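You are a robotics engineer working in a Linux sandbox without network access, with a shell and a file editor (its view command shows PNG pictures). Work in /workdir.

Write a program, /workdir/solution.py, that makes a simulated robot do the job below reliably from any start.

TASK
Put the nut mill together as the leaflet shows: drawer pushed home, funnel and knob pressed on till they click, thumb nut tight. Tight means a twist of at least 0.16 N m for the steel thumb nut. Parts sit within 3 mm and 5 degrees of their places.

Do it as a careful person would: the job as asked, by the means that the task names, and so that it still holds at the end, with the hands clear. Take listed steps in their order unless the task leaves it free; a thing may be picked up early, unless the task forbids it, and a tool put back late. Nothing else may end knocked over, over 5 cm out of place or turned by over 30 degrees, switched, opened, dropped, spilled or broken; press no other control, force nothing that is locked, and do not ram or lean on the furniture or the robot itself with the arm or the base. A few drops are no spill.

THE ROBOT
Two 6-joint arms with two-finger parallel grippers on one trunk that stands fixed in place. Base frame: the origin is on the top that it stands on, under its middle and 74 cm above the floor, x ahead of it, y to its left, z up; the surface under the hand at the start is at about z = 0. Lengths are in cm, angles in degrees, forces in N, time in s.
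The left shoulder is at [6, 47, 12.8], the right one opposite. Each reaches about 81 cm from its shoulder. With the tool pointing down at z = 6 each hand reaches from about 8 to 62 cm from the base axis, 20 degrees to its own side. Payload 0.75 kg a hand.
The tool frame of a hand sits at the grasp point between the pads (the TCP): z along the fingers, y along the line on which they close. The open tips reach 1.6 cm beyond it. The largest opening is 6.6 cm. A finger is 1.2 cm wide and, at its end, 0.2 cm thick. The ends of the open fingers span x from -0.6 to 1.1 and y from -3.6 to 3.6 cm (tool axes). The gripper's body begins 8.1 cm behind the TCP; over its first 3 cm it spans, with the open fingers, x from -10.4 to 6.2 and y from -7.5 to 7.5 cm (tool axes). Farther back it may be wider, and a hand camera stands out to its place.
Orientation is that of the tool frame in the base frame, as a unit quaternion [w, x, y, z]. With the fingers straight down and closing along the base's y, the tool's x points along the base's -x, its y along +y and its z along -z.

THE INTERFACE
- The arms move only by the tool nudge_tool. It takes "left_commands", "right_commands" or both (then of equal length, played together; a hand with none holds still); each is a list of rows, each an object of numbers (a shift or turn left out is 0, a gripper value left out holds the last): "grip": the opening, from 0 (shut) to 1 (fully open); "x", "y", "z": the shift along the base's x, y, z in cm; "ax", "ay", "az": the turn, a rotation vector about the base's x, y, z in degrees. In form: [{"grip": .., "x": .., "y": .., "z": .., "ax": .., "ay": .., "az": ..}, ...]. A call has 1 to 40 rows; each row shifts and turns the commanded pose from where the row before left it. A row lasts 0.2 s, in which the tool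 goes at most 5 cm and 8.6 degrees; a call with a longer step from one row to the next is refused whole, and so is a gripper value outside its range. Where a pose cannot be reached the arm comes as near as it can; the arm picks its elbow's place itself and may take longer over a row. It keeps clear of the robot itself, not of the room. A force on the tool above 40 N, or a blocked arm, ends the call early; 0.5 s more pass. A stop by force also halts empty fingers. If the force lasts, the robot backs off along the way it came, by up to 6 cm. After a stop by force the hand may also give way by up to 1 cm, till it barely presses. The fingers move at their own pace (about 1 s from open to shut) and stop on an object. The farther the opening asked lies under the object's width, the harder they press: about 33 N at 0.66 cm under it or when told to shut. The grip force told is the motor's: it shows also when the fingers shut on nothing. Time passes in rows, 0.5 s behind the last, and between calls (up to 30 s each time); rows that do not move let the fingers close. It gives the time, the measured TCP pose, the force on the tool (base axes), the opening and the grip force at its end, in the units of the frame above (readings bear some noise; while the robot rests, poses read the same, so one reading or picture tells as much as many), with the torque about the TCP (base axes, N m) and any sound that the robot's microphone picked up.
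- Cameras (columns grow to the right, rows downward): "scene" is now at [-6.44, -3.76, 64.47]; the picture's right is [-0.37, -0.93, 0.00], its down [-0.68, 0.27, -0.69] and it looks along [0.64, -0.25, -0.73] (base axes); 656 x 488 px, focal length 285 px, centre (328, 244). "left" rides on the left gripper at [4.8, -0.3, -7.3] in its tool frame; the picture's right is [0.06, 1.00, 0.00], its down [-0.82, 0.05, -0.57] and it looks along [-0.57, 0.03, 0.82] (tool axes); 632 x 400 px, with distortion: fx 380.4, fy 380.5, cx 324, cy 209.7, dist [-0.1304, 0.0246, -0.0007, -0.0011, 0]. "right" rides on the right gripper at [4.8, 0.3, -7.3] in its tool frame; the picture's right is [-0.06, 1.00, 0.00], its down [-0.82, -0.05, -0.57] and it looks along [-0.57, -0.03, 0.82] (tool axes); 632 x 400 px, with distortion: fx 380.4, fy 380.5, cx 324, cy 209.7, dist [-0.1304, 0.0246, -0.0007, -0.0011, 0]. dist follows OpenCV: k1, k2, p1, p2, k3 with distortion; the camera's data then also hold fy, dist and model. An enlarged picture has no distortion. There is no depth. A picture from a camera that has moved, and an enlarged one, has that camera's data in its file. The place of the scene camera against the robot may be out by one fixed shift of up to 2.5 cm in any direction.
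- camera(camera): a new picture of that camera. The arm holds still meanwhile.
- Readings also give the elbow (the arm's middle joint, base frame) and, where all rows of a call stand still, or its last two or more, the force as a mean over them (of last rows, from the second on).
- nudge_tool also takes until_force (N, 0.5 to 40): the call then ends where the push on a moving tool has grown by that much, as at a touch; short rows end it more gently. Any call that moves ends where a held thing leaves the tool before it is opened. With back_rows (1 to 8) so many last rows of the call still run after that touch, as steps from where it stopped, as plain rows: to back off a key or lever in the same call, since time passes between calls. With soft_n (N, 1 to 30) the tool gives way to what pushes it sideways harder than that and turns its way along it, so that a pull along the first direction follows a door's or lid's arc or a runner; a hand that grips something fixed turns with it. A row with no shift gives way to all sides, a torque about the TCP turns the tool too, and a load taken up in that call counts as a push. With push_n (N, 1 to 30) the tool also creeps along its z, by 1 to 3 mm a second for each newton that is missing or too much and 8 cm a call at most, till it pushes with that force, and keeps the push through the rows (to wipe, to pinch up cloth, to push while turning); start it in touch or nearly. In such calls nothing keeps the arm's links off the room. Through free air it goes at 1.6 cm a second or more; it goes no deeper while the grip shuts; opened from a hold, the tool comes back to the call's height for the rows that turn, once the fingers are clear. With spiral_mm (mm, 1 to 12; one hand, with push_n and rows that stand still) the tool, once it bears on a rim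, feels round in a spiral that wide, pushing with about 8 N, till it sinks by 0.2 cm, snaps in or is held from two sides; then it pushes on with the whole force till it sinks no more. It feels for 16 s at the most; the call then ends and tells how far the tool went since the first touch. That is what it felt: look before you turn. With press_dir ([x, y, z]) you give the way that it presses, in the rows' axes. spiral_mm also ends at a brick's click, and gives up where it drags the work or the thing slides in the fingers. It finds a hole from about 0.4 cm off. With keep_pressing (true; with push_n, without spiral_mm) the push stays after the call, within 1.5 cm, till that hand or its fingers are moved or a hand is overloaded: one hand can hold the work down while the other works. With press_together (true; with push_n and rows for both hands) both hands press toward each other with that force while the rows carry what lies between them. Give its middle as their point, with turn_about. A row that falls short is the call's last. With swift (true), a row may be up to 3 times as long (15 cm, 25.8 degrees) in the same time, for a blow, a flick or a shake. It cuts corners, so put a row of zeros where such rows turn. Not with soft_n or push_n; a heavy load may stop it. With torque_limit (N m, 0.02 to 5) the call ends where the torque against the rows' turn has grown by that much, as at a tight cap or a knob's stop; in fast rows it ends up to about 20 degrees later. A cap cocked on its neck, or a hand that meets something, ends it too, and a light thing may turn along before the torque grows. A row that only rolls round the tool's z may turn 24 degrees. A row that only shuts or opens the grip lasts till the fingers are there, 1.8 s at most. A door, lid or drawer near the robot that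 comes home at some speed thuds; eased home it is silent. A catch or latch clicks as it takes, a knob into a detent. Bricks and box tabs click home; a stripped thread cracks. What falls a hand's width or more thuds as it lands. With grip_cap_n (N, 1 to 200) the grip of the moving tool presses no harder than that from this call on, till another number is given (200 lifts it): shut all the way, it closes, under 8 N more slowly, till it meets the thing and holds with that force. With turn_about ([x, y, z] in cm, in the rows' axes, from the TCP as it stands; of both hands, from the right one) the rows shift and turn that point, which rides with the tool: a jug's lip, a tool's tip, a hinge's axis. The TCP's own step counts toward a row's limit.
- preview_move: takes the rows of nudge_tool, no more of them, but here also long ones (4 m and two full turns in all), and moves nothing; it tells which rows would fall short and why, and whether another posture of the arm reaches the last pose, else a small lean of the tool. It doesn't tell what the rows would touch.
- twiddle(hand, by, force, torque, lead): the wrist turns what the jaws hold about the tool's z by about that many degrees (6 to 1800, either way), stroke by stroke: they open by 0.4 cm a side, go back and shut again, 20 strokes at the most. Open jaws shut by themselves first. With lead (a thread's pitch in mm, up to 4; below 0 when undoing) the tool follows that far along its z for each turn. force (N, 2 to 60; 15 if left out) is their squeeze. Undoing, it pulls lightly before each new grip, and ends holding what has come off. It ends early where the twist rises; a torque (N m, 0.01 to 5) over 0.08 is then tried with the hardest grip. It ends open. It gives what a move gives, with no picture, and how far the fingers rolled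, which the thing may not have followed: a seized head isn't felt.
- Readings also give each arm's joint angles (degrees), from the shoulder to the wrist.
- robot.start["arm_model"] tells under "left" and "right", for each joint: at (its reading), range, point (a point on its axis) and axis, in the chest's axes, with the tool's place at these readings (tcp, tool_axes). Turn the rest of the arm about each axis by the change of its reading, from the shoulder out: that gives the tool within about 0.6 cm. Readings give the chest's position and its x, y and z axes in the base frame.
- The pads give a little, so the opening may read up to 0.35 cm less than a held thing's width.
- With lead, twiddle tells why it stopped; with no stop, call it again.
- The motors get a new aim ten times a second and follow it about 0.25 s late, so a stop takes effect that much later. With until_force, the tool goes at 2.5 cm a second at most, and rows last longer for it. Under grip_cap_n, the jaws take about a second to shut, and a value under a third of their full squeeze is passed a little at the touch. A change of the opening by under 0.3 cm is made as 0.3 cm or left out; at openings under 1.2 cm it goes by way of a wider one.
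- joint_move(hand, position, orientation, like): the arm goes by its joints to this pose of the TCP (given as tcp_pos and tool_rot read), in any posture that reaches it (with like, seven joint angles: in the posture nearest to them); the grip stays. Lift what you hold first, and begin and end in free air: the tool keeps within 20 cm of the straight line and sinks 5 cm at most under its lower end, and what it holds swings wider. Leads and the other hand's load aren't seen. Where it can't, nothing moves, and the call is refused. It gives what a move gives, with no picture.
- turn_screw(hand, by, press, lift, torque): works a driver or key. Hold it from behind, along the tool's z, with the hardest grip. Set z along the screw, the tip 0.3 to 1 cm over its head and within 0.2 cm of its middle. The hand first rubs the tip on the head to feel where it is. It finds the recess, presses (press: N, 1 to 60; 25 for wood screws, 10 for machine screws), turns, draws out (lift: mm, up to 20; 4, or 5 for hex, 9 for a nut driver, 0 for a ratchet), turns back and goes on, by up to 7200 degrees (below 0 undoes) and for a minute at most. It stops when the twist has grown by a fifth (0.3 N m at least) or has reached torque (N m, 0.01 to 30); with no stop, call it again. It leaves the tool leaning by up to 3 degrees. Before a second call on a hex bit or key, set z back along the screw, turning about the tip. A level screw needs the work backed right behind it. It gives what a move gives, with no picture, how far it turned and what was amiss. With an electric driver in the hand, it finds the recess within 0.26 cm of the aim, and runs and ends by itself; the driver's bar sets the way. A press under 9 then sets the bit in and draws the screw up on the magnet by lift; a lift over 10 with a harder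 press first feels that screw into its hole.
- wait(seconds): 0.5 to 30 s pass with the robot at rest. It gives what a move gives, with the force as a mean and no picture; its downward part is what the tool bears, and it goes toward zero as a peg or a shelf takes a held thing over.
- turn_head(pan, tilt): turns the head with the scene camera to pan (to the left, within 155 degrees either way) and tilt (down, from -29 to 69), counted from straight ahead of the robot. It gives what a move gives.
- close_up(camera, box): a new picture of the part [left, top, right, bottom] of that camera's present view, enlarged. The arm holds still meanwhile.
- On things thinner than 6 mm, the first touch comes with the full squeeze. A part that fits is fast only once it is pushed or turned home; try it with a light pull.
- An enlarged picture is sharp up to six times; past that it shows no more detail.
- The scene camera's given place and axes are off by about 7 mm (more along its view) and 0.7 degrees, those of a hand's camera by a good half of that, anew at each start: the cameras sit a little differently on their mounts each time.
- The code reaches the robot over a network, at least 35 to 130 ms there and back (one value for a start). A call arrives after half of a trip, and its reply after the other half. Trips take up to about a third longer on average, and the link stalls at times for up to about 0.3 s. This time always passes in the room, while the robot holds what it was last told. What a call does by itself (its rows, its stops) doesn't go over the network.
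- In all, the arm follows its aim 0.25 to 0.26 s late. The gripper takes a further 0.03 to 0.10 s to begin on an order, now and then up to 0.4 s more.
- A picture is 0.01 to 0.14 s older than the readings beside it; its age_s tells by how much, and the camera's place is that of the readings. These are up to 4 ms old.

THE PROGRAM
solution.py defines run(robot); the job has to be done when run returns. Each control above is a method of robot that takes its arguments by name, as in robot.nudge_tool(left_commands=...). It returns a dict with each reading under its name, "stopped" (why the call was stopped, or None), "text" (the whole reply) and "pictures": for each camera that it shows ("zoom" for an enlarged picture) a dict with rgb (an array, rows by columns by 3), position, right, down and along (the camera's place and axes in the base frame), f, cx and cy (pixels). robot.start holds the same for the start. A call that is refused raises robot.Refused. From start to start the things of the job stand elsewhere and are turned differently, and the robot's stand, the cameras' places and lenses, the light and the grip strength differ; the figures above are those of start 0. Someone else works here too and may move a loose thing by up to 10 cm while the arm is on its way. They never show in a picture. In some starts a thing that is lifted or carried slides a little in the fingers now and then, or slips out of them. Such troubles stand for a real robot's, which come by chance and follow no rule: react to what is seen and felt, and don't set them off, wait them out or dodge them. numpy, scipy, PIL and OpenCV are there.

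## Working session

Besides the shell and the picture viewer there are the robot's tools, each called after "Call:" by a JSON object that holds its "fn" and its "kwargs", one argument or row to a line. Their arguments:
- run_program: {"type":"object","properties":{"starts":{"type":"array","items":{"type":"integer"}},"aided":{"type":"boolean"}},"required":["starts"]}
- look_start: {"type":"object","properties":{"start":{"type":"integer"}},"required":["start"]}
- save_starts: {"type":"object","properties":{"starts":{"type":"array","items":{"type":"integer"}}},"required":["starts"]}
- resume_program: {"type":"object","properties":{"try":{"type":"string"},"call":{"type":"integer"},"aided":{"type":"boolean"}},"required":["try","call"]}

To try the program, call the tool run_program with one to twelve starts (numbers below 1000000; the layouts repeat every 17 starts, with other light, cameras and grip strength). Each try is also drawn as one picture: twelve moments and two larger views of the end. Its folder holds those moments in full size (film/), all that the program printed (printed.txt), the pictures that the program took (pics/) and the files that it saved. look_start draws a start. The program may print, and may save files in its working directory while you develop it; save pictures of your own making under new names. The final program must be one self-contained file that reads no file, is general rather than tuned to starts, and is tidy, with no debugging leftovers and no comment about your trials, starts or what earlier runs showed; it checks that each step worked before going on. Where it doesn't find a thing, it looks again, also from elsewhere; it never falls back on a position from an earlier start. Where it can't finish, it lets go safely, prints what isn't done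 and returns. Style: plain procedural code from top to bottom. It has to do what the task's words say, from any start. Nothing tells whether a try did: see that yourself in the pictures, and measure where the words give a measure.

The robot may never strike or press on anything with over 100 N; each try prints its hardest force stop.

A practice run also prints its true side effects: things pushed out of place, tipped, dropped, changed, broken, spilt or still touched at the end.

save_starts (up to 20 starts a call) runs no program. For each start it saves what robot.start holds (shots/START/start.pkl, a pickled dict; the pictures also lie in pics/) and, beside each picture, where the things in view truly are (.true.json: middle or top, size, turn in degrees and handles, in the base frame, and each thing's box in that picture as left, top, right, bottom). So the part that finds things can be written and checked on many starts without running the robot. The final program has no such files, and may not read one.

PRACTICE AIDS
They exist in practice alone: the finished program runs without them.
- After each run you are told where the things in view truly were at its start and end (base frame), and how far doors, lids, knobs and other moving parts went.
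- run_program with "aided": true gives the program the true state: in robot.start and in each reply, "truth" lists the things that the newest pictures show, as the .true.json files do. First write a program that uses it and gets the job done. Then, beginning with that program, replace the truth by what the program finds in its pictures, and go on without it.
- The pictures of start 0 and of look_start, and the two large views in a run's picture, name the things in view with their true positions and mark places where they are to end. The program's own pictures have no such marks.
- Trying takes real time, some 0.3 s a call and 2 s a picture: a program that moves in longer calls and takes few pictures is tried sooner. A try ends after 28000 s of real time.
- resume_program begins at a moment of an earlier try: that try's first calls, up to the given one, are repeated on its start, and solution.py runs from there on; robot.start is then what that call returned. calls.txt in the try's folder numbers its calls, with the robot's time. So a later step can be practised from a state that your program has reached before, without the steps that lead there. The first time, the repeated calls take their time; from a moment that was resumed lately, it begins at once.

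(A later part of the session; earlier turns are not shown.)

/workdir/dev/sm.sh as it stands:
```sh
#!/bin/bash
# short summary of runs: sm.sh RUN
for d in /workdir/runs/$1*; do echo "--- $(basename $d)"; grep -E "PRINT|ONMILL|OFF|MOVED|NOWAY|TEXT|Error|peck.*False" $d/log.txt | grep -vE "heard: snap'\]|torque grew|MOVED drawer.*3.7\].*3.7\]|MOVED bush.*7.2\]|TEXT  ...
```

```bash
cd /workdir && cat src/i_fit.py src/j_main.py
```

```text
# ---------------------------------------------------------------- fitting the parts

NUT_TWIST, NUT_TWIST_LEAST = 0.36, 0.27
THREAD_PITCH = 0.125
PECKS = [[(0, 0, 0), (0, 0, 0)]] + [[(*moved(turn(z=angle), (radius, 0, 0))[:2], yaw)
                                     for angle, yaw in zip(range(first, 360, 90), (twist, -twist) * 2)]
                                    for radius, first, twist in ((0.09, 0, 1.5), (0.16, 45, 3), (0.24, 0, 0))]
SEAT_PLAY = {'drawer': [0.4, 0.15, 0.03, 0, 0, 1], 'ring': [0.08, 0.08, 0.3, 2, 2, 5],
             'cone': [0.05, 0.05, 0.3, 0.5, 0.5, 10], 'crank': [0.08, 0.08, 0.2, 1.5, 1.5, 10],
             'knob': [0.4, 0.4, 0.3, 2, 2, 0]}


def look_at_mill(job, name, least):
    """With the hands out of the way, see how far short of its place a part sits; None if it is not on the mill."""
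    stand_back(job.right)
    stand_back(job.left)
    view = mill_view(job)
    if not follow_mill(job, view, 7.0):
        raise Trouble('the mill is not where it was')
    if name == 'knob':
        view.blockers = things_in_sight(job, without='crank')
        refit_crank(job, view, job.place['crank'], [0.05, 0.05, 0.03, 0.5, 0.7, 10])
    view.blockers = things_in_sight(job, without=name)
    seat = nearest_seat(job, name, job.place.get(name, job.mill))
    if name == 'drawer':
        guesses = [seat @ shift(-out) for out in np.arange(0, 9.5, 0.5)]
    else:
        yaws = {'ring': (0, -30, 30, 60, 90, 120), 'cone': (0, -20, 20, 45), 'crank': (0, -8, 8)}.get(name, (0,))
        guesses = [seat @ shift(z=height) @ turn(z=yaw) @ (DROOP if name == 'crank' else np.eye(4))
                   for height in np.arange(0, ENTRY[name], 0.4) for yaw in yaws]
    play = SEAT_PLAY.get(name, [0.08, 0.08, 0.3, 2, 2, 0])
    fits = []
    for guess in guesses:
        fits.append(fit_shape([view], SHAPES[name], guess, play, (7, 4, 3)))
        if fits[-1].support > 0.85:
            break
    fit = best_fit(fits)
    if fit.support < least:
        return None
    job.place[name] = fit.pose
    return short_of_seat(job, name)


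def refit_crank(job, view, about, slack):
    """Measure the crank anew, as it turns freely and hangs a little."""
    crank = job.place['crank']
    fit = best_fit(fit_shape([view], SHAPES['crank'], crank, slack, (12, 8, 5, 3), about, crank @ turn(z=yaw))
                   for yaw in np.array([0, -0.6, 0.6, -1.2, 1.2]) * slack[5])
    if fit.support > 0.5:
        job.place['crank'] = fit.pose
    return fit


def aim_at_seat(arm):
    """Bring the held part over its way in, look at both it and the mill, and choose the seat."""
    job, name = arm.job, arm.held
    cost, seat = best_seat(arm, name, arm.grip, opening(arm), least=-0.5)
    if np.isinf(cost):
        put_down(arm)
        raise Trouble(f'the {name} cannot be fitted as it sits in the hand')
    travel(arm, carrying(arm, way_in(name, seat)[0]))
    measure_grip(arm)
    view = hand_view(arm)
    view.blockers.append((SHAPES[name], view.tool @ arm.grip))
    if name == 'knob':
        view.blockers += things_in_sight(job, without='crank')
        found = refit_crank(job, view, seat, [0.4, 0.4, 0.06, 0.5, 0.5, 3]).support > 0.5
    elif name == 'drawer':
        mill = job.mill
        found = follow_mill(job, mill_view(job), 3.0)
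        move_mill(job, job.mill if pose_gap(mill, job.mill) > 0.15 else mill)
    else:
        found = follow_mill(job, view, seat[2, 3] + GATE[name])
    if not found:
        raise Trouble('the mill is not where it was')
    return nearest_seat(job, name, seat)


def height_over(arm, seat):
    return (inverse(seat) @ tool(arm) @ arm.grip)[2, 3]


def peck(arm, line):
    """Try to lead the held part into its fit along the axis of this pose."""
    name, way = arm.held, -line[:3, 2]
    gate = GATE[name]
    if not advance(arm, carrying(arm, line @ shift(z=gate + 0.35)), way, 0.25):
        return False
    settle(arm, carrying(arm, line @ shift(z=gate + 0.3)), arm.grip[:3, 3], aside=0.07)
    advance(arm, carrying(arm, line @ shift(z=gate - 0.55)), way, 0.2, loose=0.04)
    if height_over(arm, line) > gate - 0.27:
        return False
    for yaw in (0, 3, -3, 6, -6) if name in ('ring', 'crank') else (0,):
        advance(arm, carrying(arm, way_in(name, line)[-1] @ turn(z=yaw)), way, 0.6 if gate > 1.5 else 0.25, loose=0.12,
                ease=0.0 if name == 'nut' else 0.6)
        if height_over(arm, line) < ENTERED[name]:
            return True
    return False


def lead_on(arm):
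    """Lead the held part down over the shaft, collar or pin, feeling about where it meets a rim."""
    name = arm.held
    for pecks in PECKS:
        seat = aim_at_seat(arm)
        glide(arm, carrying(arm, seat @ shift(z=ENTRY[name] + 1.3)))
        advance(arm, carrying(arm, seat @ shift(z=GATE[name] + 1.2)), -seat[:3, 2], 1.0)
        for x, y, yaw in pecks:
            if peck(arm, seat @ standing(x, y, yaw * bool(PERIOD[name]))):
                return
            glide(arm, shift(z=max(0.8, GATE[name] + 0.8 - height_over(arm, seat))) @ tool(arm), 0.5)
        glide(arm, shift(z=ENTRY[name] + 2 - height_over(arm, seat)) @ tool(arm), 1.0)
    put_down(arm)
    raise Trouble(f'the {name} does not go on')


def lead_drawer_in(arm):
    """Put the drawer's back end into the mill and slide it half way in."""
    for asides in ((0, 0.15, -0.15), (0, 0.3, -0.3)):
        seat = aim_at_seat(arm)
        way, (_, level, inside) = seat[:3, 0], way_in('drawer', seat)
        glide(arm, carrying(arm, level @ shift(-0.6, 0, 0.3)))
        for aside in asides:
            settle(arm, carrying(arm, level @ shift(0.9, aside, 0)), moved(arm.grip, (10, 0, 1)), aside=0.07, height=0.15)
            if advance(arm, carrying(arm, level @ shift(2.6, aside, 0)), way, 0.4):
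                advance(arm, carrying(arm, inside), way, 0.6, loose=0.05)
                return
            glide(arm, carrying(arm, level), step=0.4)
        glide(arm, carrying(arm, level @ shift(-1.4, 0, 2)))
    put_down(arm)
    raise Trouble('the drawer does not go into the mill')


def put_on(arm):
    """Put the held part on the mill and take the hand off it."""
    job, name = arm.job, arm.held
    job.clicks = 0
    if name == 'drawer':
        lead_drawer_in(arm)
        return let_go(arm, 4.5)
    lead_on(arm)
    if name == 'nut':
        roll_wrist(arm, 150, 10, torque_limit=0.15)
    let_go(arm, max(4.0, SHAFT_TOP + 2 - moved(tool(arm), (0, 0, TIP))[2]))


def push_pose(job, point, direction, width, yaws, tilts):
    """The best pose of the right hand that has its fingertips at a point and leans toward a direction."""
    arm, points = job.right, obstacles(job, without='drawer')
    poses = [shift(*point) @ turn(z=direction + yaw) @ turn(y=180 - tilt * np.cos(np.radians(yaw)))
             @ shift(-PAD_MIDDLE, 0, -TIP) for yaw in yaws for tilt in tilts]
    return min(poses, key=lambda pose: strain(arm, [pose @ shift(z=-1), pose @ shift(z=-HOVER)], width, points, -0.3))


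def push_drawer(arm, out):
    """Ease the drawer home with the fingertips on either side of its knob."""
    job, seat = arm.job, arm.job.mill @ SEATS['drawer']
    way = seat[:3, 0]
    home = push_pose(job, moved(seat, (-1.3, 0, 2.2)), heading(seat), 4.8, (0, 180), (35,))
    travel(arm, shift(z=4) @ shift(*-(out + 1.5) * way) @ home)
    set_opening(arm, 4.8)
    glide(arm, shift(*-(out + 1.5) * way) @ home)
    settle(arm, shift(*-(out + 0.8) * way) @ home, aside=0.15)
    advance(arm, shift(*-0.8 * way) @ home, way, 0.6, loose=0.1)
    advance(arm, shift(*0.7 * way) @ home, way, 0.2, loose=0.35)
    job.place['drawer'] = seat
    glide(arm, shift(*-2.5 * way) @ tool(arm))
    back_off(arm, 5)


def press_on(arm, name, stride):
    """Press the funnel by its inner shoulder, or the knob by its top, harder by `stride` till it clicks."""
    job = arm.job
    height, width, above = (3.35, 5.3, 11) if name == 'funnel' else (3.1, 0.6, 4)
    pose = push_pose(job, moved(turned_seats(job, name)[0], (0, 0, height)), 0, width, range(0, 360, 15), (0,))
    travel(arm, shift(z=above) @ pose)
    set_opening(arm, width)
    glide(arm, shift(z=2) @ pose)
    settle(arm, shift(z=1.4) @ pose, aside=0.1, height=0.2, tries=5)
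    advance(arm, shift(z=-1) @ pose, DOWN, 0.3, loose=0.1, ease=0.0)
    for _ in range(int(4 / stride)):
        deeper = shift(z=tool(arm)[2, 3] - pose[2, 3] - stride) @ pose
        if job.clicks or not glide(arm, deeper, may_stop=True):
            break
    glide(arm, shift(z=above + 2) @ pose)


def roll_wrist(arm, angle, step, **options):
    """Turn only the last joint, to this angle; False if the twist rose on the way."""
    start = angles_now(arm)
    rolls = np.linspace(start[5], angle, 2 + int(abs(angle - start[5]) / step))[1:]
    return play_rows(arm, [np.r_[start[:5], roll] for roll in rolls], may_stop=True, **options)


def over_nut(arm, yaw, height):
    return standing(*arm.job.mill[:2, 3], yaw, height + 0.3 + TIP) @ turn(x=180)


def regrip_nut(arm, height, roll, squeeze):
    """Open, wind the wrist back and take the nut anew, with the tool's axis on the shaft."""
    set_opening(arm, 4.0)
    roll_wrist(arm, roll, 22)
    settle(arm, over_nut(arm, heading(tool(arm)), height), aside=0.09, tries=6)
    set_opening(arm, 0.0, grip_cap_n=squeeze)
    if not 2.5 < opening(arm) < 3.3:
        raise Trouble('the nut is not between the fingers')


def twist_till_tight(arm):
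    """Turn on in small steps; True once the twist has reached its mark, False if the nut just runs."""
    twist = most = 0.0
    for _ in range(20):
        roll_wrist(arm, angles_now(arm)[5] + 1.5, 2)
        last, twist = twist, arm.job.reply[arm.hand + '_moment'][2]
        most = max(most, min(last, twist))
        if most >= NUT_TWIST:
            break
    return most >= NUT_TWIST_LEAST


def tighten_nut(arm):
    """Run the nut down in long light strokes, then tighten it with the full grip."""
    job, lowest = arm.job, SEATS['nut'][2, 3]
    height = max(lowest, job.place['nut'][2, 3])
    yaw = min(range(0, 360, 20), key=lambda each: abs(angles_for(arm, over_nut(arm, each, height))[5] + 120))
    travel(arm, over_nut(arm, yaw, height + 4))
    set_opening(arm, FULL_OPENING)
    if not follow_mill(job, hand_view(arm), height):
        raise Trouble('the mill is not where it was')
    advance(arm, over_nut(arm, yaw, height + 0.2), DOWN, 1.0)
    for _ in range(12):
        regrip_nut(arm, height, -150, 15)
        if height > lowest + 0.6:
            glide(arm, shift(z=-0.4) @ tool(arm))
        running = roll_wrist(arm, 150, 10, torque_limit=0.1)
        height = max(lowest, height - THREAD_PITCH * (angles_now(arm)[5] + 150) / 360)
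        if not running:
            regrip_nut(arm, height, -30, 200)
            if twist_till_tight(arm):
                set_opening(arm, 4.2)
                return back_off(arm, 4)
    raise Trouble('the nut does not come tight')


def point_crank(job):
    """Turn the crank by its knob to point as the leaflet shows."""
    arm, knob = job.right, job.place['knob']
    miss = wrap(heading(job.mill @ SEATS['crank']) - heading(job.place['crank']))
    if abs(miss) > 1.3:
        points = obstacles(job)
        close_on(arm, 'knob', min(grasps('knob', True), key=lambda grasp: pick_strain(arm, knob, grasp, points)))
        start = tool(arm)
        for yaw in np.linspace(0, miss, 2 + int(abs(miss) / 6))[1:]:
            swing = job.mill @ turn(z=yaw) @ inverse(job.mill)
            glide(arm, swing @ start, step=0.4)
        settle(arm, swing @ start, aside=0.1, tries=5)
        job.place['crank'] = swing @ job.place['crank']
        let_go(arm, 4.0)


# ---------------------------------------------------------------- the job

NEARLY_HOME = {'drawer': 9.5, 'funnel': 0.9, 'nut': 1.1, 'knob': 0.8}


def rise(arm):
    """Get a hand out of whatever it was doing, and back to its side."""
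    job = arm.job
    if arm.held is not None and short_of_seat(job, arm.held, tool(arm) @ arm.grip) is not None:
        let_go(arm, 4.0)
    elif arm.held is None and pose_gap(tool(arm), pose_at(arm, REST)) > 2:
        if job.reply[arm.hand + '_grip_force'] > 2:
            set_opening(arm, opening(arm) + 1.2)
        back_off(arm, np.clip(24 - tool(arm)[2, 3], 0, 5))
    path, low = [angles_now(arm)], tool(arm)[2, 3]
    for height in (min(low + 4, 29), min(low + 8, 29), 29):
        path += joint_line(arm, path[-1], raised(arm, path[-1], height), 1.5)
    play_rows(arm, path)
    stand_back(arm)


def get_ready(job):
    """Find the mill and the things around it, and calibrate both arms and the scene camera on the mill."""
    for arm in (job.left, job.right):
        rise(arm)
    job.place = {}
    find_mill(job)
    survey(job, parts=False)
    calibrate_arm(job.right, 9)
    stand_back(job.right)
    align_scene_camera(job)
    survey(job)
    try:
        calibrate_arm(job.left, 6)
    except Trouble as trouble:
        print(f'Going on with one hand: {trouble}.')
        job.left.sightings = []
    search(job, list(SEATS))


def in_drawers_way(job, name):
    x, y, z = moved(inverse(job.mill) @ job.place[name], POINTS[name]).T
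    return np.any((z > 1.1) & (-23 - z / 2 < x) & (x < -5) & (np.abs(y) < 6.5 + z / 4))


def shut_in_later(job, name):
    """Whether a part lies near the mill, where those that go on before it will keep the right hand from it."""
    now, order = job.place, list(SEATS)
    if np.linalg.norm((now[name] - job.mill)[:2, 3]) > 20:
        return False
    job.place = now | {other: job.mill @ SEATS[other] for other in order[:order.index(name)]}
    barred = fitting_grasp(job, name, now[name]) is None
    job.place = now
    return barred


def clear_the_way(job, name):
    """Move the loose parts that this one would run into, and those that the growing mill would shut in."""
    for other in SEATS:
        if other != name and other not in job.fitted:
            if name == 'funnel' and other not in job.place:
                search(job, [other])
            if other in job.place and name == 'drawer' and in_drawers_way(job, other):
                if not relay(job, other):
                    raise Trouble(f'the {other} lies in the way of the drawer')
            elif other in job.place and shut_in_later(job, other):
                relay(job, other)


def make_room(job, name):
    """Move the nearest loose part that may keep the hands from this one; False if there is none to move."""
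    tree = KDTree(moved(job.place[name], POINTS[name]))
    gaps = {other: tree.query(moved(pose, POINTS[other]))[0].min() - POINTS[other][:, 2].max()
            for other, pose in job.place.items() if other != name and other not in job.fitted}
    return any(relay(job, other) for other in sorted(gaps, key=gaps.get) if gaps[other] < 3)


def fetch(job, name):
    """Get a part into the right hand, in a hold in which it can be fitted."""
    if name not in job.place and not search(job, [name]):
        job.mirages.clear()
        raise Trouble(f'the {name} cannot be found')
    clear_the_way(job, name)
    for _ in range(5):
        grasp = fitting_grasp(job, name, job.place[name])
        if grasp is not None:
            take(job.right, name, grasp)
            job.right.fitting = True
            return
        if not relay(job, name) and not make_room(job, name):
            job.mirages[name].append(job.place.pop(name)[:2, 3])
            break
    raise Trouble(f'the {name} is out of reach')


def finish(job, name, short):
    """Push, press or screw home a part that is on the mill; how far short of its place it then is."""
    arm = job.right
    if name == 'drawer':
        push_drawer(arm, short)
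    elif name == 'nut':
        tighten_nut(arm)
    elif name in ('funnel', 'knob') and not job.clicks:
        for stride in (0.3, 0.8, 1.3):
            press_on(arm, name, stride)
            if job.clicks:
                break
        else:
            job.doubts.append(f'the {name} was not heard to click')
    elif name != 'knob':
        return short
    if name == 'knob':
        look_at_mill(job, name, 0.4)
        point_crank(job)
    return look_at_mill(job, name, 0.4)


def mount(job, name):
    """Bring a part to its place from wherever it is."""
    arm = job.right
    for hand in (job.left, arm):
        if hand.held is not None and not hand.fitting:
            put_down(hand)
    short = short_of_seat(job, name) if name in job.place else None
    if short is None or short > NEARLY_HOME.get(name, 0.3):
        if arm.held is None:
            fetch(job, name)
        put_on(arm)
        short = look_at_mill(job, name, 0.4)
    if short is not None and short <= NEARLY_HOME.get(name, 0.3):
        short = finish(job, name, short)
    if short is None or abs(short) > 0.3:
        raise Trouble(f'the {name} is not in its place')
    job.fitted.append(name)


def take_stock(job, name):
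    """After a mishap, get the hands clear and see where everything is."""
    job.upset = True
    for arm in (job.right, job.left):
        rise(arm)
        if arm.held is not None:
            measure_grip(arm)
    refind_mill(job)
    if job.right.held != name and look_at_mill(job, name, 0.78 if name == 'knob' else 0.65) is None:
        if name in job.place and short_of_seat(job, name) is not None:
            del job.place[name]
    survey(job)


def assemble(job):
    for _ in range(3):
        try:
            get_ready(job)
            break
        except MISHAPS as trouble:
            print(f'Looking again: {trouble}.')
    else:
        raise Trouble('the robot could not get its bearings')
    for name in SEATS:
        upset = False
        for _ in range(10):
            try:
                if upset:
                    take_stock(job, name)
                mount(job, name)
                break
            except MISHAPS as trouble:
                print(f'Trying again: {trouble}.')
                upset = not isinstance(trouble, Surprise)
        else:
            raise Trouble(f'the {name} could not be put in its place')


def leave_off(job):
    """Put down whatever is still held and take both hands away."""
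    for arm in (job.right, job.left):
        try:
            rise(arm)
            if arm.held is not None:
                put_down(arm)
                stand_back(arm)
        except MISHAPS as trouble:
            print(f'The {arm.hand} hand is not clear: {trouble}.')


def run(robot):
    job = SimpleNamespace(robot=robot, reply=robot.start, mill=shift(200), scene_fix=np.eye(4), overview=None,
                          place={}, fitted=[], clutter=ROBOT_POINTS, specks=ROBOT_POINTS, mirages=defaultdict(list),
                          margin=MARGINS[0], clicks=0, upset=False, doubts=[], dice=np.random.default_rng(0))
    job.left, job.right = make_arm(job, 'left'), make_arm(job, 'right')
    try:
        assemble(job)
    except Trouble as trouble:
        job.doubts.append(f'{trouble}; not fitted: ' + ', '.join(name for name in SEATS if name not in job.fitted))
        leave_off(job)
    print('Not done: ' + '; '.join(job.doubts) + '.' if job.doubts else 'The nut mill is assembled.')
```

```bash
cd /workdir && cp -r src src_v6 && cat dev/sub.py && cat dev/hooks.py && cat dev/debug.py | head -80 && cat dev/sm2.sh
```

```text
def sub(f,a,b):
    f='/workdir/'+f; s=open(f).read(); assert s.count(a)==1,(f,a,s.count(a)); open(f,'w').write(s.replace(a,b))
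def span(f,a,b,new):
    f='/workdir/'+f; s=open(f).read(); i=s.index(a); j=s.index(b,i) if b else len(s); open(f,'w').write(s[:i]+new+s[j:])
def wrap_fn(name,after=None,before=None):
    f=globals()[name]
    def g(*a,**k):
        if before: before(*a,**k)
        r=f(*a,**k)
        if after: after(r,*a,**k)
        return r
    globals()[name]=g
def f2(v): return ' '.join('%.2f'%x for x in np.ravel(v))
def rel(name):
    t=DBG.truth.get(name)
    if t is None: return None
    m=truth_pose(DBG.truth['mill']); return f2(numbers(inverse(upright(SEATS[name],SEATS[name][2,3]))@inverse(m)@truth_pose(t))[[0,1,2,5]]),t['tilt']
def _near(f,view,name,pose,radius,yaws=None,sink=0):
    if radius!=1.5: return
    if f.pose is None: return log('fit_near',name,'none')
    log('fit_near',name,round(f.support,2),f.count,f2(numbers(inverse(pose)@f.pose)[[0,1,2,5]]),'o',overlay(view,[(SHAPES[name],f.pose)],name)); save_view(view,name=name,pose=pose,kind='near')
wrap_fn('fit_near',_near)
def _grip0(arm): DBG.grip=arm.grip
def _grip(f,arm):
    v=DBG.views[-1]; P=PADS
    log('grip',arm.held,'w',opening(arm),round(f.support,2),f.count,f2(numbers(inverse(P)@inverse(v.tool)@f.pose@inverse(DBG.grip)@P)),'o',overlay(v,[(SHAPES[arm.held],f.pose)],'grip '+arm.held)); save_view(v,name=arm.held,grip=DBG.grip,kind='grip',w=opening(arm))
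wrap_fn('measure_grip',_grip,_grip0)
def _glide(r,arm,goal,*a,**k):
    if DBG.verbose: log('  g',f2(moved(tool(arm),(0,0,TIP))-moved(goal,(0,0,TIP))),'z %.2f'%moved(tool(arm),(0,0,TIP))[2],'F',' '.join('%.0f'%x for x in force(arm)),'w',opening(arm))
def _adv(r,arm,goal,way,step,**k): log(' advance',r,DBG.calls-DBG.a0,f2((tool(arm)-goal)[:3,3]),'F',f2(force(arm)),'part z %.2f'%(tool(arm)@arm.grip)[2,3] if arm.held else '')
def _adv0(*a,**k): DBG.a0=DBG.calls
wrap_fn('advance',_adv,_adv0)
def _fm0(job,view,h): DBG.m0=job.mill
def _fm(ok,job,view,h):
    b=view.blockers; view.blockers=b+things_in_sight(job)[1:]; f=fit_shape([view],mill_shape(job),job.mill,[.01,.01,.01,0,0,.01],(3,))
    log('mill',view.camera,ok,round(f.support,2),f.count,f2(numbers(inverse(DBG.m0)@job.mill)[[0,1,5]]),'o',overlay(view,[(mill_shape(job),job.mill)],'mill')); view.blockers=b
    if not ok: save_view(view,name='mill',pose=job.mill,kind='mill',place=dict(job.place),fitted=list(job.fitted))
wrap_fn('follow_mill',_fm,_fm0)
DBG.verbose=False
wrap_fn('glide',_glide)
def _s0(*a,**k): DBG.s0=DBG.calls
def _settle(r,arm,goal,point=(0,0,TIP),**k): log(' settle',r,DBG.calls-DBG.s0,f2(moved(tool(arm),point)-moved(goal,point)))
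wrap_fn('settle',_settle,_s0)
def _v(x):
    def f(*a,**k): DBG.verbose=x
    return f
for n in ('lead_on','press_on','lead_drawer_in'): wrap_fn(n,_v(False),_v(True))
wrap_fn('take',None,lambda arm,name,g:log('take',arm.hand,name,'cost',g.cost,np.round(angles_for(arm,arm.job.place[name]@g.pose))))
wrap_fn('plan_relay',lambda r,job,name:log('relay',name,r[0].hand,f2(r[2][:2,3]),round(heading(r[2])),'margin',job.margin) if r else log('NOWAY relay',name,job.margin))
def _rw(r,arm,angle,step,**k):
    if step!=22: log(' roll',r,round(angles_now(arm)[5]),arm.job.reply['right_moment'][2],f2(moved(inverse(arm.job.mill),tool(arm)[:3,3])),'F',f2(force(arm)),opening(arm))
wrap_fn('roll_wrist',_rw)
wrap_fn('peck',lambda r,arm,line:log('peck',arm.held,r,'%.2f'%height_over(arm,line)))
def _rc(f,job,view,about,slack):
    log('crank',view.camera,round(f.support,2),f.count,f2(numbers(inverse(job.mill@SEATS['crank'])@f.pose)),'o',overlay(view,[(SHAPES['crank'],f.pose)],'crank'))
wrap_fn('refit_crank',_rc)
def _lm(r,job,name,least):
    v=DBG.views[-1]; p=job.place.get(name,job.mill@SEATS[name]); f=fit_shape([v],SHAPES[name],p,[.01,.01,.01,0,0,.01],(3,)); save_view(v,name=name,pose=p,kind='seat',mill=job.mill,place=dict(job.place))
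    log('SEAT',name,r if r is None else round(r,2),'sup',round(f.support,2),f2(numbers(inverse(job.mill@SEATS[name])@p)),'true',rel(name),'o',overlay(v,[(SHAPES[name],p)],name))
wrap_fn('look_at_mill',_lm)
DBG.t0=_time.time()
def _m0(job,name): dump_job(job,name); log('=====',name,'t',job.reply['time'],round(_time.time()-DBG.t0))
wrap_fn('mount',None,_m0)
wrap_fn('calibrate_arm',lambda r,arm,count:log('cal',arm.hand,len(arm.sightings),f2(arm.unknowns)))
_assemble=assemble
def assemble(job):
    if not RESUME: return _assemble(job)
    global get_ready,mount
    old=load_job(job.robot); vars(job).update(vars(old)); job.left.job=job.right.job=job; job.reply={**job.reply,**job.robot.start}
    get_ready=lambda job:None; m=mount
    mount=lambda job,name: None if name in job.fitted else m(job,name)
    _assemble(job)
_make_arm=make_arm
def make_arm(job,hand): return None if RESUME else _make_arm(job,hand)

def _sp(f,job,view,name,patch):
    DBG.sp.append('%s %.2f'%(name,f.support)); 
    if view.id not in DBG.saved: DBG.saved.add(view.id); save_view(view,name='',kind='spot',patch=patch,place=dict(job.place),mill=job.mill)
    if f.support>.5: DBG.sp[-1]+='@%d(%.0f,%.0f)'%(view.id,*f.pose[:2,3])
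DBG.sp=[]; DBG.saved=set()
wrap_fn('spot_part',_sp)
def _sps0(job,view,look): DBG.sp=[]; DBG.before=set(job.place); DBG.c0=_time.process_time(); save_view(view,name='',kind='wide',place=dict(job.place),mill=job.mill)
def _sps(r,job,view,look):
    log('spot',view.camera,view.id,'cpu %.0f'%(_time.process_time()-DBG.c0),[s for s in DBG.sp if '@' in s],'missing',missing_parts(job),'o',overlay(view,[(SHAPES[n],p) for n,p in job.place.items()],'spot'))
    if 'mill' in DBG.truth:
        fix=job.mill@inverse(truth_pose(DBG.truth['mill']))
        for n in set(job.place)-DBG.before:
            if n in DBG.truth:
                e=numbers(inverse(fix@truth_pose(DBG.truth[n]))@job.place[n]); e[5]=wrap(e[5],PERIOD[n] or 1e-3)
                if np.hypot(*e[:2])>.6 or abs(e[5])>4: log('OFF',n,f2(e))
wrap_fn('spot_parts',_sps,_sps0)
def _mc(r,job):
    v=job.overview; im=v.rgb[...,::-1].astype(np.uint8).copy()
    for p,u in zip(job.clutter,pixels(v,job.clutter)): cv2.circle(im,tuple(np.round(u).astype(int).tolist()),1,(0,int(max(0,255-p[2]*12)),255),-1)
    DBG.n+=1; cv2.imwrite('o%03d.jpg'%DBG.n,im); log('clutter',len(job.clutter),'o',DBG.n); save_view(v,name='',kind='over',place=dict(job.place),mill=job.mill)
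wrap_fn('map_clutter',_mc)
def _cp(r,arm,goal):
    if r is None: log('NOWAY',arm.hand,f2(angles_now(arm)),'->',f2(goal)); dump_job(arm.job,'noway')
wrap_fn('clear_path',_cp)
def _som0(job,view): DBG.before=set(job.place); DBG.c0=_time.process_time(); save_view(view,name='',kind='onmill',place=dict(job.place),mill=job.mill)
def _som(r,job,view): log('ONMILL',view.id,'cpu %.0f'%(_time.process_time()-DBG.c0),{n:(f2(moved(inverse(job.mill),job.place[n][:3,3])),round(lean(job.place[n]))) for n in set(job.place)-DBG.before},'o',overlay(view,[(SHAPES[n],job.place[n]) for n in set(job.place)-DBG.before],'onmill'))
wrap_fn('spot_on_mill',_som,_som0)
def _tb(name):
    f=globals()[name]
    def g(*a,**k):
        try: return f(*a,**k)
        except Trouble: raise
        except Exception:
            import traceback; log('Error',traceback.format_exc()[-900:]); raise
    globals()[name]=g
for n in ('mount','take_stock','get_ready','put_down'): _tb(n)
wrap_fn('outlines',lambda r,job,view,tone,name:DBG.sp.append('@sweep %s %s'%(name,[(round(p[0,3]),round(p[1,3])) for p in r])))


# ======== development hooks (not part of the final program)
import pickle, time as _time
np.set_printoptions(precision=3, suppress=True, linewidth=220)
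NAMES={'red mill body':'mill','wooden mill drawer':'drawer','toothed ring':'ring','brass bush':'bush','grinding cone':'cone','iron crank':'crank','black washer':'washer','cream feed funnel':'funnel','wooden crank knob':'knob','steel thumb nut':'nut'}
DBG=SimpleNamespace(n=0,calls=0,truth={},job=None,views=[])
def truth_pose(t):
    n=NAMES[t['name']]; z=t['foot_top_z'][0]
    if n=='mill': return standing(*t['centre'][:2],t['yaw']+90,z)@shift(3.9)
    if n=='drawer': return standing(*t['centre'][:2],t['yaw']+90,z)@shift(-3.6)
    return standing(*t['centre'][:2],t['yaw'],z)@shift(-4.05*(n=='crank'))
def note_truth(reply):
    for t in reply.get('truth') or []:
        if t['name'] in NAMES:
            n=NAMES[t['name']]; o=DBG.truth.get(n); j=DBG.job
            if o and j and np.linalg.norm(np.subtract(o['centre'],t['centre']))>.45 and n not in (j.left.held,j.right.held) and not (n in j.place and np.linalg.norm(j.place[n][:3,3]-truth_pose(t)[:3,3])<1.5):
                log('MOVED',n,o['centre'],t['centre'],'tilt',t['tilt'])
            DBG.truth[n]=t
def log(*a):
    with open('log.txt','a') as f: print('[%d]'%DBG.calls,*a,file=f)
_call=call
def call(job,control,**k):
    DBG.job=job; r=_call(job,control,**k); DBG.calls+=1; note_truth(r)
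    with open('calls.pkl','ab') as f: pickle.dump((control,k,{a:b for a,b in r.items() if a not in ('pictures','truth')}),f)
    extra=[l for l in r['text'].split('\n') if l and not l.startswith(('time:','left_','right_','chest','head pan','right joints','left joints','stops so far'))]
    if (extra and control not in ('camera','close_up')) or r['stopped']: log(control,'TEXT',r['stopped'],extra)
    return r
_photograph=photograph
def photograph(job,camera,box=None):
    v=_photograph(job,camera,box); v.id=DBG.calls; v.camera=camera; v.given=v.pose.copy(); DBG.views.append(v); DBG.views[:]=DBG.views[-3:]
    return v
def overlay(view,items,tag):
    im=np.clip(255*(view.rgb/255)**.75,0,255).astype(np.uint8)
    for shape,pose in items:
        e=visible_edges(view,shape,pose,gap=4)
        if len(e.point)<1: continue
        find_edges(e,3); m,t=misfit(e,e.spots,1.0)
        for u,mm,tt in zip(e.spots,m,t):
            x,y=np.round(u).astype(int); im[y:y+2,x:x+2]=(0,255,0) if abs(mm)<1.5 and tt>.02 else (255,0,255)
    DBG.n+=1; cv2.putText(im,'%d [%d] %s'%(DBG.n,view.id,tag),(3,16),0,.55,(255,255,0),1)
    cv2.imwrite('o%03d.jpg'%DBG.n,im[...,::-1]); return DBG.n
def save_view(view,**k):
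    d={a:b for a,b in vars(view).items() if a not in ('soft','rgb','free')}; d['rgb']=view.rgb.astype(np.uint8); d['free']=view.free.astype(np.uint8)
    import zlib; open('v%04d.pkz'%view.id,'wb').write(zlib.compress(pickle.dumps({**k,'view':d,'truth':DBG.truth}),1))
run2=run
def print(*a,file=None):
    import builtins
    if file is None: log('PRINT',*a)
    else: builtins.print(*a,file=file)
def run(robot):
    try: note_truth(robot.start); run2(robot)
    except BaseException:
        import traceback; t=traceback.format_exc(); log(t[-700:]); import builtins; builtins.print(t[-100:])

def dump_job(job,tag):
    import copy,zlib,base64
    j=copy.copy(job); j.robot=None; j.reply={k:v for k,v in job.reply.items() if k not in ('pictures','truth')}
    strip=lambda v:SimpleNamespace(**{k:x for k,x in vars(v).items() if k not in ('rgb','soft','free')})
    j.overview=strip(job.overview)
    for h in ('left','right'):
        a=copy.copy(getattr(job,h)); a.job=j; a.lens=strip(a.lens); setattr(j,h,a)
    open('job_%s_%d.txt'%(tag,DBG.calls),'w').write(base64.b64encode(zlib.compress(pickle.dumps((j,DBG.truth,DBG.calls)))).decode())
def load_job(robot):
    import zlib,base64
    js=[pickle.loads(zlib.decompress(base64.b64decode(r))) for r in RESUME.split()]
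    job,DBG.truth,DBG.calls=min(js,key=lambda j:abs(j[0].reply['time']-robot.start['time'])); job.robot=robot; job.dice=np.random.default_rng(0); return job
RESUME=None
#!/bin/bash
/workdir/dev/sm.sh $1 | grep -vE "dropped on purpose|MOVED|heard: thud|EXP dropped|ONMILL.*\{\}|NOWAY relay.*(0.6|0.15)$" | sed 's/PRINT //; s/(array(//; s/EXP lies //; s/Trying again: /! /' | cut -c1-125 | uniq -f1 -c | sed 's/^ *1 //'
```

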